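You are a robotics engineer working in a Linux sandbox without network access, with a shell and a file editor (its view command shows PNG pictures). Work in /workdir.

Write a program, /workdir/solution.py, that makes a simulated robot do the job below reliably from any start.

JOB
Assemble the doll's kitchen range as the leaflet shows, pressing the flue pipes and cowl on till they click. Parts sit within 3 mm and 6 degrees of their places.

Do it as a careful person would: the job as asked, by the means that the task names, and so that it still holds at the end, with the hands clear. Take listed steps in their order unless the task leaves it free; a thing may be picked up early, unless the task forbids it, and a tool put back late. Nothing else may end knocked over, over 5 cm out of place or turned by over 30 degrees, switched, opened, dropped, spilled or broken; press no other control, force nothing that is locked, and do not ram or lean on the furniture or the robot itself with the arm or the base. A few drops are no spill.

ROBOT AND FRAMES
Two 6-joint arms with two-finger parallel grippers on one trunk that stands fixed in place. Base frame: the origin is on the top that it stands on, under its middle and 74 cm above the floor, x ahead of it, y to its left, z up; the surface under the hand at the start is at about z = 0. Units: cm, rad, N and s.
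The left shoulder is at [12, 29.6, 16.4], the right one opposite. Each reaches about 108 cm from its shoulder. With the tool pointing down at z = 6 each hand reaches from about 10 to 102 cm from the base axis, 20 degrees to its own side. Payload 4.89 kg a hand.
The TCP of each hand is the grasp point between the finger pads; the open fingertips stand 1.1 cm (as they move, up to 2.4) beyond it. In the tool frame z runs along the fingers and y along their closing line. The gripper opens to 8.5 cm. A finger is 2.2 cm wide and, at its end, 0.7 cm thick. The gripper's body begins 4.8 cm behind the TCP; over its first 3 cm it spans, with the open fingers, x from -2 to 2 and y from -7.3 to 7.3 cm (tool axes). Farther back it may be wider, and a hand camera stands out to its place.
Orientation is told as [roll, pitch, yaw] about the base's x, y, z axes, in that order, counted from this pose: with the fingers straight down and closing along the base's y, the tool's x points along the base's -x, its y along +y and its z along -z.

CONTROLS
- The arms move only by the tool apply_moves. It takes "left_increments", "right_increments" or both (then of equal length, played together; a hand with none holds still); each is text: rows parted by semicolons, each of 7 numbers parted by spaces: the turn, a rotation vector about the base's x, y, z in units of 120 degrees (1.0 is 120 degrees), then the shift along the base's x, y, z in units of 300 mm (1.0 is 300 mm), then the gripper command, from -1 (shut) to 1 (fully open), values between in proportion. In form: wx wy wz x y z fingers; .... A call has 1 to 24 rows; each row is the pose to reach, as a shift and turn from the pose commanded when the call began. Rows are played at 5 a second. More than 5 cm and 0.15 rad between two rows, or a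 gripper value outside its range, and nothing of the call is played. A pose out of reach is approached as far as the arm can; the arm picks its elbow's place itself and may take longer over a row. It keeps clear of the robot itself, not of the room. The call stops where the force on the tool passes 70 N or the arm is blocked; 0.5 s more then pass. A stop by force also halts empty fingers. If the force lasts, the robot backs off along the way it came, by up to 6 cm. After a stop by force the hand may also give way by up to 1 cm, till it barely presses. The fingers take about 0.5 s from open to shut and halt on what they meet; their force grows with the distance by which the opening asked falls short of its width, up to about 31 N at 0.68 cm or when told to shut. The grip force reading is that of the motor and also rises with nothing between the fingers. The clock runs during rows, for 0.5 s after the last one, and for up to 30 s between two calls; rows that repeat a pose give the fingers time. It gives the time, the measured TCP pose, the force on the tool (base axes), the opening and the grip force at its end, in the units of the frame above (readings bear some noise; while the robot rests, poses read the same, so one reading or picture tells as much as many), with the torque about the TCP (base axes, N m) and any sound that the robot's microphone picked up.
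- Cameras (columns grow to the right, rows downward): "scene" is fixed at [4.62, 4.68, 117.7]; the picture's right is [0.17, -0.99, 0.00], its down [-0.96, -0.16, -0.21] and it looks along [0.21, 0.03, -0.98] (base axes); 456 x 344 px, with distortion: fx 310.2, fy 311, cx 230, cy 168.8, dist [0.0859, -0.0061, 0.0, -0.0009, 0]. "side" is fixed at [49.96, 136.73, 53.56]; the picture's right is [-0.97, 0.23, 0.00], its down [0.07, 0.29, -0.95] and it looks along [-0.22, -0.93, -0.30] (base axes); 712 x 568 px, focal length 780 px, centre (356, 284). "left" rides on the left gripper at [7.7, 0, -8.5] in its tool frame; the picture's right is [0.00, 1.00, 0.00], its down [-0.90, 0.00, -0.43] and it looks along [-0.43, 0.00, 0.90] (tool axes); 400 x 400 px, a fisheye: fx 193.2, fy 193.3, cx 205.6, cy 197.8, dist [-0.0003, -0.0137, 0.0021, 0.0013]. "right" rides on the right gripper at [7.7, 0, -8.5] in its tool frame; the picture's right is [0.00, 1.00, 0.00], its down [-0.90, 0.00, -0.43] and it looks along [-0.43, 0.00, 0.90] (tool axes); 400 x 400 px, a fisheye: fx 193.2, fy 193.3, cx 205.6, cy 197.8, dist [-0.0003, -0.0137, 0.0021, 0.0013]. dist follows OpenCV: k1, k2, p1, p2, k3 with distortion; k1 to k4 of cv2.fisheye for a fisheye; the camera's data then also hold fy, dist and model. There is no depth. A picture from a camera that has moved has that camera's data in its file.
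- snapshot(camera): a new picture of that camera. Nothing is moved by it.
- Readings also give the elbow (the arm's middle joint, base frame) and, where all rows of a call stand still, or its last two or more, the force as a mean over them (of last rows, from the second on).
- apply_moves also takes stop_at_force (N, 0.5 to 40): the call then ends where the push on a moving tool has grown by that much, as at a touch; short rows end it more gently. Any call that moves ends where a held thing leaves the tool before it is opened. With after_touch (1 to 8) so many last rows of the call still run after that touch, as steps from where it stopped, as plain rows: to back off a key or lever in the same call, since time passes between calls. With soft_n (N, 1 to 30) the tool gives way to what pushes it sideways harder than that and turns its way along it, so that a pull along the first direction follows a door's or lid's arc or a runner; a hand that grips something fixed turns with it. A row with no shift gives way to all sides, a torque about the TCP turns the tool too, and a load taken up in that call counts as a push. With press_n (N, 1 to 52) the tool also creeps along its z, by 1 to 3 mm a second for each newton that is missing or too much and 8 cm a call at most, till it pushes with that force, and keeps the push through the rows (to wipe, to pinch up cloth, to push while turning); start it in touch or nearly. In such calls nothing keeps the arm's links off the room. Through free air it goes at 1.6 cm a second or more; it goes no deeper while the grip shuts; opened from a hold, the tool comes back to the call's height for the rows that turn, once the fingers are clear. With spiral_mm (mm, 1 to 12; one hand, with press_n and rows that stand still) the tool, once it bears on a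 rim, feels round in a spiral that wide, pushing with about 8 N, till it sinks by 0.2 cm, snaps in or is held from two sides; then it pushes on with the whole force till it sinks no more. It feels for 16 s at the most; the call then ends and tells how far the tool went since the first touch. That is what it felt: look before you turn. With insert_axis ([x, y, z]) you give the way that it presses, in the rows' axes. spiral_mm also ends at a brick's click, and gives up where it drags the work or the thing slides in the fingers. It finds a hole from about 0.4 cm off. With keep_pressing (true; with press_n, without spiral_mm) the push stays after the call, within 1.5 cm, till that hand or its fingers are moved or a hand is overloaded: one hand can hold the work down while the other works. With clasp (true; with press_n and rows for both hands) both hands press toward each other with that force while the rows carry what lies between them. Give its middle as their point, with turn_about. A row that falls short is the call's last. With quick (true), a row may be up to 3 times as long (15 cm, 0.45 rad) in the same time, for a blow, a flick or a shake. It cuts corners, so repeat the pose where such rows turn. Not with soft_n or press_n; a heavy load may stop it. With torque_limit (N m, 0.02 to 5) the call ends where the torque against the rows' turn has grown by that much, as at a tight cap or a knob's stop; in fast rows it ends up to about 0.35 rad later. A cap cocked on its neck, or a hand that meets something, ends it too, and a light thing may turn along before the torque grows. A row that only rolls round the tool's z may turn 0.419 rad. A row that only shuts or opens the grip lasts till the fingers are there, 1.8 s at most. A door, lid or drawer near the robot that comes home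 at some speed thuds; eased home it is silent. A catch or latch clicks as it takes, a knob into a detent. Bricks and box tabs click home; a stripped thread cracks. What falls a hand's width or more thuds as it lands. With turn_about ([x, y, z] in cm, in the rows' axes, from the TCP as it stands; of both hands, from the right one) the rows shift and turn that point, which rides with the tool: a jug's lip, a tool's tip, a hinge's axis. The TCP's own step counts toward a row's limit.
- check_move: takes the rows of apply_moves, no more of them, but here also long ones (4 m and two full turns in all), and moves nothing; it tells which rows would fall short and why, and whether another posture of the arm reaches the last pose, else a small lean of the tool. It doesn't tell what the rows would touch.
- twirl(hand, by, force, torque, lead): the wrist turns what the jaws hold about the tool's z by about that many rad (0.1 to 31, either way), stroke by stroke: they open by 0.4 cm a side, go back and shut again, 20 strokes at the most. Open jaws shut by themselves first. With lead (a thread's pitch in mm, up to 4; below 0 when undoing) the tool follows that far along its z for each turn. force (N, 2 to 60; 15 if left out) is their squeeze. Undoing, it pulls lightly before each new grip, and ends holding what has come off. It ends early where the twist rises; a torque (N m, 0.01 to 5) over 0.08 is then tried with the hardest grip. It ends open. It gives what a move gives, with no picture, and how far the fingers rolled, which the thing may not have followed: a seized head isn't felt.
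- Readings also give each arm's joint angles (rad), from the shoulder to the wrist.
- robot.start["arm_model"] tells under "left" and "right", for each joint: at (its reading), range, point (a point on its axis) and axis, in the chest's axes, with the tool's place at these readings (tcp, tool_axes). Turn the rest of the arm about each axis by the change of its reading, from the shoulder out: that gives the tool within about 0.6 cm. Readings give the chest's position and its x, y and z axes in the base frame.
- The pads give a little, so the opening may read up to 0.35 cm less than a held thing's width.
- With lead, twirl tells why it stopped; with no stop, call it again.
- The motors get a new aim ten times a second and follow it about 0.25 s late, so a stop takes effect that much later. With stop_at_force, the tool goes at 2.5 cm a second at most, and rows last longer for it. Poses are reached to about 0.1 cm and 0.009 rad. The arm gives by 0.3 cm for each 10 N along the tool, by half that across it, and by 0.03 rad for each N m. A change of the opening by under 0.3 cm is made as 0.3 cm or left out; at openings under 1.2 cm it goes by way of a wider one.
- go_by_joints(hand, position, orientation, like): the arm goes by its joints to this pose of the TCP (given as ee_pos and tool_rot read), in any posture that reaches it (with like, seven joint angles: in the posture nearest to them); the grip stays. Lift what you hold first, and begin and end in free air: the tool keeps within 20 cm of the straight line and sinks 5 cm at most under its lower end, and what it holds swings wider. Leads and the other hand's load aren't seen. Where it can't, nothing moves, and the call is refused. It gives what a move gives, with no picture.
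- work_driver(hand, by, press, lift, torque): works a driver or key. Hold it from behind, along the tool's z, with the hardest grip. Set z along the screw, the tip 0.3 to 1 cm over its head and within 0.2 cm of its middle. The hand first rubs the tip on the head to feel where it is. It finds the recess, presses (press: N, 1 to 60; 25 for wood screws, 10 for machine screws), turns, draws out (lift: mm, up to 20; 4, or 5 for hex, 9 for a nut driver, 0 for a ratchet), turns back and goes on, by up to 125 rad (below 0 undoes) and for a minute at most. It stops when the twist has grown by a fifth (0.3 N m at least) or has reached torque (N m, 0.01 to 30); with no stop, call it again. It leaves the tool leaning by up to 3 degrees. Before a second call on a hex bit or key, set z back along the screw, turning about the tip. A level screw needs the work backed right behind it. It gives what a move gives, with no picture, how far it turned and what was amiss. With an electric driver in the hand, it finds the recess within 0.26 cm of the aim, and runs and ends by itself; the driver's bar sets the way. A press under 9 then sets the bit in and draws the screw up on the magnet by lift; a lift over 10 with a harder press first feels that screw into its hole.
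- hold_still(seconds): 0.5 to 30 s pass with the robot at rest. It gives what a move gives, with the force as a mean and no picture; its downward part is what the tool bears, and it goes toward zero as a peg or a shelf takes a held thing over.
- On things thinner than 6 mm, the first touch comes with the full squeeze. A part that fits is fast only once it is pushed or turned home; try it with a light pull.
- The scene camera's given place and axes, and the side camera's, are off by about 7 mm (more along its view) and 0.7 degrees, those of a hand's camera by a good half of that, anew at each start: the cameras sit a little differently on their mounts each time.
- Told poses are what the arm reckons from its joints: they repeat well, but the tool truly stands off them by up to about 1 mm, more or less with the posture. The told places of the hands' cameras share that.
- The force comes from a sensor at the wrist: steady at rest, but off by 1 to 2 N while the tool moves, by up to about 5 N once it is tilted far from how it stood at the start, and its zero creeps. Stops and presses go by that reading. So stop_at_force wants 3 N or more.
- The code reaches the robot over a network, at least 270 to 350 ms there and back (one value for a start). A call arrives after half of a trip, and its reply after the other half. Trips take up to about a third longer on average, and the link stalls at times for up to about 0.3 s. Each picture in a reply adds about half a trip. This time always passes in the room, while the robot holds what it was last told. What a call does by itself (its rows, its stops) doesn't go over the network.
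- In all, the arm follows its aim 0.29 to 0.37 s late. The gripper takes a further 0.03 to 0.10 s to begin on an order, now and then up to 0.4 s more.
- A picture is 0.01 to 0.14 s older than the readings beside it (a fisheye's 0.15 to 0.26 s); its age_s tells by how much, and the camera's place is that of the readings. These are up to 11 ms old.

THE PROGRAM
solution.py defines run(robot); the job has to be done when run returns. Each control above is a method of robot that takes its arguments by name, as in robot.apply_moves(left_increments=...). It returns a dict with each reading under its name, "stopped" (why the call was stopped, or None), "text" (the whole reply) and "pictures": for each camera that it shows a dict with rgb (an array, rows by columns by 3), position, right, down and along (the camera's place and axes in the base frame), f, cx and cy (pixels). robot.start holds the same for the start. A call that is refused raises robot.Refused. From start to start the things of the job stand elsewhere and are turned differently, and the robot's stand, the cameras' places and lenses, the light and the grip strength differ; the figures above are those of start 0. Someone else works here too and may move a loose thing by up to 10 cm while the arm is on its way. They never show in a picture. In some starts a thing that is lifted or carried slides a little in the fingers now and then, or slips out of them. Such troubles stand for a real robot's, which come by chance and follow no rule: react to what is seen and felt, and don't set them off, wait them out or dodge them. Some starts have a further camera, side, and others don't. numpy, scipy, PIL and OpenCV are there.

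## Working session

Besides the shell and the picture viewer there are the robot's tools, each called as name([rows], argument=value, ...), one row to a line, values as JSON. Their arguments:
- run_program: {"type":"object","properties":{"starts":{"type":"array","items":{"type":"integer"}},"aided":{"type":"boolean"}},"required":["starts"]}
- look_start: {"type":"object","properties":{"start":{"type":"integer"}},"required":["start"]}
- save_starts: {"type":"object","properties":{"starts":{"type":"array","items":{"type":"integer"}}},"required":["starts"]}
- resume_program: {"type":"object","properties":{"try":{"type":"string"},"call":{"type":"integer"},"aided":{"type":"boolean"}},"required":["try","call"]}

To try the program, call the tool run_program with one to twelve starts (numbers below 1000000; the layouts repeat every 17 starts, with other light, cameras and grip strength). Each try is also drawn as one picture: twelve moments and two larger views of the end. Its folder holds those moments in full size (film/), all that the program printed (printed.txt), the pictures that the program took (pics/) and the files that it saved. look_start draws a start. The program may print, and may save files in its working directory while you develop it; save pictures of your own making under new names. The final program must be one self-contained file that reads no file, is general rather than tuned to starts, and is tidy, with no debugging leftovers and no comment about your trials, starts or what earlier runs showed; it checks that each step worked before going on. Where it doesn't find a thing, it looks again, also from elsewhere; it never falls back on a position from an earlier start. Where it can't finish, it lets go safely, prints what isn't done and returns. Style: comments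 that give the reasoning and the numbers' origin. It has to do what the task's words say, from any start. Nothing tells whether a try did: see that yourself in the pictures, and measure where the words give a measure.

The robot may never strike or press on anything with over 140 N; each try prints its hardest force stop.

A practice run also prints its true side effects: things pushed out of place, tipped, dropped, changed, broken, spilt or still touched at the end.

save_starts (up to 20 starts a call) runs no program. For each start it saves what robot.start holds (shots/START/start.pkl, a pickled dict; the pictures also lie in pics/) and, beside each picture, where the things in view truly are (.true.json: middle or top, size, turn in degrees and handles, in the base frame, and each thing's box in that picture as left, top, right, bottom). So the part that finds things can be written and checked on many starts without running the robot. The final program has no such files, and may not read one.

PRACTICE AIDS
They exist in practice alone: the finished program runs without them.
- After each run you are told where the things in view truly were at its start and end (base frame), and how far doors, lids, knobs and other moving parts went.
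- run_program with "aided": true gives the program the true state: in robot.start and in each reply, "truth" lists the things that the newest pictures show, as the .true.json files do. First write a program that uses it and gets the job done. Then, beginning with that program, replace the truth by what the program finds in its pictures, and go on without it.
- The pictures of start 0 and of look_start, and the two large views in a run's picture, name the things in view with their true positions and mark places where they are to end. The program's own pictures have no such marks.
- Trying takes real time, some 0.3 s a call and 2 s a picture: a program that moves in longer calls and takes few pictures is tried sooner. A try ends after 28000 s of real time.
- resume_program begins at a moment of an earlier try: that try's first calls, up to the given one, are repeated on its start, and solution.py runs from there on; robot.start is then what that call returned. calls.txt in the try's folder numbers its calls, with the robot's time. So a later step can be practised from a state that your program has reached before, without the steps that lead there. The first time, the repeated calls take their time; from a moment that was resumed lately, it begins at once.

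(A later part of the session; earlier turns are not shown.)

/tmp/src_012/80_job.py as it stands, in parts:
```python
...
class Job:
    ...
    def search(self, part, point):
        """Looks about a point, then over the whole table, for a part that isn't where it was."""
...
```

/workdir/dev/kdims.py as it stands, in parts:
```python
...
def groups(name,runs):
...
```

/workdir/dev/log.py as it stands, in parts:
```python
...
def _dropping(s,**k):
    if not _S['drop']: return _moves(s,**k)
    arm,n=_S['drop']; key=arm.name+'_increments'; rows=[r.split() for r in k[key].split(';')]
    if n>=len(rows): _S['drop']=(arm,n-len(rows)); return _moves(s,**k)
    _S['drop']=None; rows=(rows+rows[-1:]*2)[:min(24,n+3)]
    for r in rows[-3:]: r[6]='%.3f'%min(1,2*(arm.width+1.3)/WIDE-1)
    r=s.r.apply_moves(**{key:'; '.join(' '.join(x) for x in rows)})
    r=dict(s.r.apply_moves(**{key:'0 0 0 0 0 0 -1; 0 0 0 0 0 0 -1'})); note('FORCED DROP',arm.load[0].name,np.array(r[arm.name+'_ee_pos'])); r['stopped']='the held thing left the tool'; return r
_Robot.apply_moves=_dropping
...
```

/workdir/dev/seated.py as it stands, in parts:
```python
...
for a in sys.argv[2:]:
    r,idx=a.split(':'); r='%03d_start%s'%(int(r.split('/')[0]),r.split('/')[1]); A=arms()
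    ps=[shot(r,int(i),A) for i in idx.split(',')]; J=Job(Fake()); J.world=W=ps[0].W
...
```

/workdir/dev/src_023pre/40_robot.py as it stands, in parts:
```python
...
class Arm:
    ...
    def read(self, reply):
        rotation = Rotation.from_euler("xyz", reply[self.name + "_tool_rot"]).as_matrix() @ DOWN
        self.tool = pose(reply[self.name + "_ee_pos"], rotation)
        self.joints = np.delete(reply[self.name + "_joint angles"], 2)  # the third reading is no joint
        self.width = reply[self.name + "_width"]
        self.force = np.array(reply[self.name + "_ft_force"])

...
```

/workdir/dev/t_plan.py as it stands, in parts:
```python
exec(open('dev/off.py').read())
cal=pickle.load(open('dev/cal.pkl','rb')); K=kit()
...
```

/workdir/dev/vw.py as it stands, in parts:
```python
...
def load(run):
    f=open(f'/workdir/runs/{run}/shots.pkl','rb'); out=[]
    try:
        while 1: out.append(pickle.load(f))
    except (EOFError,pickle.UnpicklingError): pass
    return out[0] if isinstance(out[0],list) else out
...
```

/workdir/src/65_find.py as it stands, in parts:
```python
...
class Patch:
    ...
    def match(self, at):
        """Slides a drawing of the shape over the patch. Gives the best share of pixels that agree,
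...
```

```bash
cd /workdir; cat > dev/story.py <<'E'
# story.py run/start part [maxlines] : compact story of one part, with true poses
exec(open('dev/off.py').read())
import re
for a in sys.argv[1:]:
    r,name,*n=a.split(':'); run='%03d_start%s'%(int(r.split('/')[0]),r.split('/')[1]); D=load(run); out=[]; on=False; last=None
    L=[m.groups() for m in (re.match(r' *(\d+) p(-?\d+) c\d+ +(.*)',l) for l in open(f'runs/{run}/log.txt')) if m]
    ends=[i for i,l in enumerate(L) if re.match('DONE|FAILED|found',l[2])]; j=next(i for i in ends if re.match('(DONE|FAILED) '+name,L[i][2])); i0=max(i for i in ends if i<j)
    for t,p,x in L[i0+1:j+1]:
        k=x.split()[0]; tr=D[int(p)]['truth'].get(TRUE[name]); s=None
        if k=='FORCED': s='DROP'
        elif k=='inspect':
            sc=re.search(r'(-?\d\.\d\d)',x).group(1); now=tr and (tuple(tr['centre']),tr['tilt']); s='i'+sc+('' if now==last else ' p%s<%.1f %.1f %.1f t%d>'%(p,*now[0],now[1]) if now else ''); last=now
        elif k=='move': m=re.search(r'(left|right) (\w+) (\(.*\)) (\S+) (\S+) (\S+)',x); s='\n  %s MOVE%s %s %d/%d'%(t,'!' if m.group(2)=='True' else '',m.group(3).replace('.00','').replace('0 0 ',''),float(m.group(5)),float(m.group(6)))
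        elif k=='trouble': s='[%s]'%x[8:60] if 'held thing' not in x else '[slip]'
        elif k in('shove','lead'): s=k
        elif k=='search': s='S'+x.split()[1]
        elif k=='check': s='chk p%s '%p+re.search(r'\d\.\d\d',x).group(0)
        elif k in('rub','push'): s=k+x.split()[1][0]+' '+x.split()[3 if k=='rub' else 2]
        elif k in('FAILED','DONE'): s=x[:70]
        if s and (not out or out[-1]!=s): out.append(s)
    txt=' '.join(out); m=int(n[0]) if n else 600; print('==',r,name,txt if len(txt)<m else txt[:m*3//4]+' ... '+txt[-m//4:])
E
./py dev/story.py "23/200:loaf tin" 23/200:coal "23/202:oven door:900" "23/202:fire door" 23/203:cowl 23/203:kettle 23/204:grate "23/206:loaf tin" 23/208:grate "23/208:fire door" "23/210:fire door" 23/212:coal "23/212:oven door"; grep -A14 "FAILED lid" runs/023_start203/log.txt | tail -5
```

```text
== 23/200 loaf tin i0.67 p42<24.8 30.0 2.0 t0> 
  361 MOVE! (1.15) 1/20 DROP [slip] chk p45 0.21 i0.00 p47<24.7 5.5 7.9 t90> i0.00 Snear Sall lead i0.00 lead i0.11 i0.14 lead i0.00 i0.63 i0.62 
  617 MOVE (0 1.20 0.95) 7/25 i0.57 p77<43.1 -12.3 2.0 t0> i0.51 
  690 MOVE! (1.15) 0/20 DROP [slip] chk p81 0.23 i0.00 p83<38.1 -8.5 2.7 t146> i0.00 Snear Sall lead i0.13 lead i0.00 lead i0.00 [the loaf tin was not found] Sall lead i0.15 lead i0.00 lead i0.00 lead i0.00 le ... e loaf tin was not found] Sall lead i0.14 i0.13 lead i0.00 lead i0.00 [the loaf tin was not found] FAILED loaf tin Stuck('the loaf tin was not found')
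== 23/200 coal i0.63 p162<10.6 2.2 0.9 t0> i0.59 
  1288 MOVE (0.80) 15/15 DROP [slip] i0.83 p167<40.3 6.3 1.8 t0> i0.68 
  1339 MOVE! (0.80) 0/25 DROP [slip] chk p171 0.20 i0.32 p173<25.0 6.4 7.5 t73> i0.33 [the coal can't be taken] i0.33 i0.29 Snear Sall lead i-0.00 lead i-0.00 lead i0.00 lead i-0.00 lead i0.60 i0.50 [the coal can't be taken] i0.61 [the coal can't be taken] FAILED coal Stuck("the coal can't be taken")
== 23/202 oven door i0.63 p83<37.0 22.0 3.7 t0> 
  967 MOVE! (5.26) 1/0 DROP [slip] chk p86 0.28 i0.00 p88<33.8 -4.9 2.6 t90> i0.00 Snear Sall lead i0.95 shove i0.85 p110<36.1 -1.2 2.6 t90> i0.92 [the oven door can't be taken] i0.35 [the oven door can't be taken] i0.94 i0.93 
  1275 MOVE (0 -2.83 2.78) 45/36 i0.55 p120<27.6 -10.8 5.6 t90> 
  1351 MOVE! (5.26) 59/30 pushT -0.05 chk p125 0.70 DONE oven door 509.70
== 23/202 fire door i0.82 p126<43.5 21.9 1.3 t90> 
  1478 MOVE (0 -1.53 1.89) 27/30 DROP [slip] i0.67 p129<29.1 -11.5 2.1 t90> i0.72 
  1538 MOVE (0 -0.43 1.89) 3/30 i0.90 p133<27.5 -10.1 4.0 t90> 
  1615 MOVE! (3.48) 61/30 DROP [slip] chk p136 0.37 i0.00 p138<19.6 -11.9 2.7 t90> i0.00 Snear i0.61 
  1702 MOVE (0 -1.53 1.89) 0/17 i0.52 p146<43.2 7.9 1.5 t90> i0.54 i0.52 
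  1780 MOVE (-0.78 -1.08 1.89) 0/0 i0.48 p151<43.4 8.0 1.5 t90> 
  1853 MOVE! (-0.78 -1.08 1.89) ... .80 i0.48 i0.51 shove i0.57 i0.50 i0.52 shove i0.81 i0.50 i0.52 shove i0.81 i0.51 i0.52 shove FAILED fire door Trouble('the held thing left the tool')
== 23/203 cowl i0.82 p58<39.5 5.7 2.0 t0> 
  589 MOVE! (1.28) 0/0 DROP [slip] chk p61 0.31 i0.00 p63<50.3 3.8 1.2 t134> i0.00 Snear i0.61 i0.88 shove i0.66 p71<50.4 4.8 0.9 t145> i0.86 shove i0.91 p75<50.7 6.3 0.9 t144> i0.85 shove i0.85 p78<50.7 7.8 0.9 t144> i0.83 i0.82 shove i0.92 p82<50.9 9.5 0.9 t145> i0.79 shove i0.49 p85<50.9 11.1 0.9 t144> i0.86 shove i0.93 p88<50.9 12.8 0.9 t144> shove i0.86 p90<50.8 14.5 0.9 t144> shove i0.88 p92<50.7 15.3 0.9 t144> i ...  shove i0.87 p110<50.7 19.3 0.9 t145> i0.84 i0.79 shove i0.86 p114<50.6 19.8 0.9 t145> i0.80 shove FAILED cowl Trouble('the held thing left the tool')
== 23/203 kettle i0.50 p144<43.4 -2.0 3.0 t0> i0.58 i0.60 
  1820 MOVE! (1.40) 1/0 DROP [slip] i0.84 p149<32.9 5.0 2.0 t113> i0.65 shove i0.58 p152<38.7 5.1 2.0 t113> i0.55 shove i0.58 p155<39.9 6.4 2.3 t90> i0.54 shove i0.57 p158<39.7 8.0 2.3 t90> i0.63 shove i0.58 p161<39.6 9.8 2.3 t90> i0.54 shove i0.59 p164<39.6 8.8 2.3 t90> i0.58 shove i0.59 p167<39.6 10.5 2.3 t90> i0.62 shove i0.59 p170<39.6 9.5 2.3 t90> i0.57 shove i0.60 p173<39.5 8.6 2.3 t90> i0.58 shove  ... > i0.58 shove i0.60 p188<39.5 10.0 2.3 t90> i0.55 shove i0.59 p191<39.5 9.0 2.3 t90> i0.58 shove FAILED kettle Trouble('the held thing left the tool')
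== 23/204 grate i0.68 p24<18.4 20.5 1.6 t0> 
  147 MOVE! (-1.95 0 1) 1/0 DROP [slip] chk p27 0.26 i0.59 p29<25.4 10.4 5.8 t123> i0.58 [the grate can't be taken] i0.61 [the grate can't be taken] i0.58 [the grate can't be taken] FAILED grate Stuck("the grate can't be taken")
== 23/206 loaf tin i0.62 p33<25.6 43.1 2.0 t0> 
  255 MOVE! (1.15) 0/20 DROP [slip] chk p36 0.30 i0.00 p38<24.7 4.1 5.3 t87> i0.00 Snear Sall lead i0.22 i0.18 lead i0.12 i0.11 lead i0.18 i0.15 lead i0.13 i0.14 lead i0.00 lead i0.00 [the loaf tin was not found] Sall i0.21 lead i0.18 i0.15 lead i0.21 i0.16 lead i0.19 i0.17 lead i0.22 lead i0.00 lead i0.00 [the loaf tin was not found] Sall lead i0.21 i0.17 lead i0.17 i0.16 lead i0.12 i0.11 lead i0.21 i0.20 lead i0.00 lead i0.67 i0.51 [the loaf tin can't be taken] FAILED loaf tin Stuck("the loaf tin can't be taken")
== 23/208 grate i0.83 p24<12.8 8.5 0.7 t0> 
  145 MOVE! (-1.95 0 1) 0/0 DROP [slip] i0.73 p27<24.8 11.7 6.9 t84> i0.72 [the grate can't be taken] i0.59 [the grate can't be taken] i0.67 i0.65 [the grate can't be taken] FAILED grate Stuck("the grate can't be taken")
== 23/208 fire door i0.85 p197<42.0 36.7 1.3 t90> 
  2784 MOVE (0 -1.53 1.89) 27/30 DROP [slip] i0.00 p200<55.5 33.2 0.6 t90> i0.00 Snear i0.00 Sall lead i0.00 lead i0.00 lead i0.79 i0.72 i0.76 [the fire door can't be taken] i0.00 Snear i0.00 Sall i0.00 i0.47 [no free way was found for the right arm] FAILED fire door Trouble('no free way was found for the right arm')
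== 23/210 fire door i0.85 p122<44.4 31.8 1.3 t90> 
  1643 MOVE (0 -1.53 1.89) 27/30 DROP [slip] i0.87 p125<32.2 15.7 2.1 t109> i0.60 shove i0.87 p128<32.3 16.1 1.5 t90> i0.42 i0.87 shove i0.87 i0.44 shove i0.87 i0.88 shove i0.87 i0.42 i0.45 shove i0.87 i0.86 shove i0.76 i0.87 i0.45 shove i0.88 i0.44 shove i0.87 i0.88 shove i0.85 i0.87 i0.44 shove i0.85 i0.87 i0.44 shove i0.86 i0.85 shove i0.88 i0.42 i0.89 shove i0.87 i0.89 shove i0.85 i0.87 shove FAILED fire door Trouble('the held thing left the tool')
== 23/212 coal i0.73 p57<18.1 25.9 1.8 t0> i0.71 i0.70 
  512 MOVE! (0.80) 4/25 DROP [slip] chk p62 0.43 i0.00 p64<39.1 -3.5 2.9 t0> i0.00 Snear Sall lead i-0.00 lead i0.48 i0.00 lead i0.00 lead i0.00 [the coal was not found] Sall lead i0.58 i0.00 lead i-0.00 lead i0.56 i0.00 lead i0.46 i0.56 i0.49 
  978 MOVE (0.80) 38/30 [the coal is no longer there] i0.00 i0.51 i0.49 
  1017 MOVE (0.80) 5/56 [the coal was not gripped] i0.57 i0.00 Snear Sall lead i-0.00 lead  ... .00 Snear Sall lead i0.00 lead i0.00 lead i0.00 lead i-0.00 lead i0.00 lead i0.00 [the coal was not found] FAILED coal Stuck('the coal was not found')
== 23/212 oven door i0.64 p337<37.0 12.0 3.7 t0> 
  2752 MOVE! (5.26) 1/0 DROP [slip] i0.58 p340<30.7 4.8 1.6 t71> i0.84 i0.80 shove i0.82 p344<27.4 8.0 1.7 t91> i0.85 shove i0.50 p347<27.2 2.7 1.2 t90> i0.62 shove i0.73 p350<21.6 4.3 1.2 t90> shove i0.71 p352<17.3 8.4 0.6 t90> i0.67 shove i0.76 p355<17.0 10.1 0.6 t90> shove i0.72 p357<17.1 12.1 0.6 t90> shove i0.73 p359<17.2 14.2 0.6 t90> shove i0.63 p361<17.2 16.2 0.6 t90> shove i0.68 p363<17.0 17.9 0.6 t90> shove ... ove i0.92 p372<18.4 23.7 0.6 t90> i0.89 shove i0.57 p375<18.5 23.7 0.6 t90> i0.85 i0.84 shove FAILED oven door Trouble('the held thing left the tool')
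  File "solution.py", line 2078, in inspect
    score, at = (self.make_out_fallen if wary and pictures else self.make_out)(part, pictures)
                ~~~~~~~~~~~~~~~~~~~~~~~~~~~~~~~~~~~~~~~~~~~~~~~~~~~~~~~~~~~~~~^^^^^^^^^^^^^^^^
  File "solution.py", line 2050, in make_out
    score = (found - EDGES_ALONE) * (Evidence(part, pictures, world).support(at) > SUPPORTED)
```

```bash
cd /workdir && wc -l src/*.py dev/*.py && cat dev/build.sh
```

```text
    92 src/10_maths.py
   172 src/20_shapes.py
   209 src/30_models.py
   262 src/40_robot.py
   192 src/50_space.py
   151 src/55_world.py
   164 src/60_sight.py
   326 src/65_find.py
   107 src/67_fallen.py
   227 src/70_plan.py
   601 src/80_job.py
    38 dev/base0.py
    66 dev/dims.py
    36 dev/e4.py
    39 dev/e5.py
     5 dev/ed.py
    15 dev/firsts.py
    48 dev/kdims.py
    59 dev/kin0.py
    26 dev/lay.py
    19 dev/loads.py
    86 dev/log.py
   133 dev/meas.py
    20 dev/mock.py
   136 dev/mv0.py
    36 dev/off.py
     1 dev/p0.py
    31 dev/p1.py
    27 dev/part.py
    28 dev/prb.py
    57 dev/prt.py
    16 dev/rng.py
    10 dev/seated.py
    13 dev/show.py
    23 dev/sides.py
    11 dev/slips.py
    21 dev/story.py
     3 dev/sub.py
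    31 dev/t_bias.py
    13 dev/t_check.py
    23 dev/t_close.py
    16 dev/t_crease.py
    15 dev/t_detour.py
    37 dev/t_diag.py
    14 dev/t_find.py
    19 dev/t_held.py
    21 dev/t_kettle.py
    23 dev/t_plan.py
    25 dev/t_rests.py
    25 dev/t_side.py
    16 dev/t_slide.py
    18 dev/t_spin.py
    53 dev/t_ways.py
    26 dev/vw.py
  3881 total
#!/bin/sh
# usage: build.sh [extra files]: concatenates src/*.py (+ extras) into solution.py
cd /workdir; cat src/*.py "$@" > solution.py; python3 -m py_compile solution.py
```

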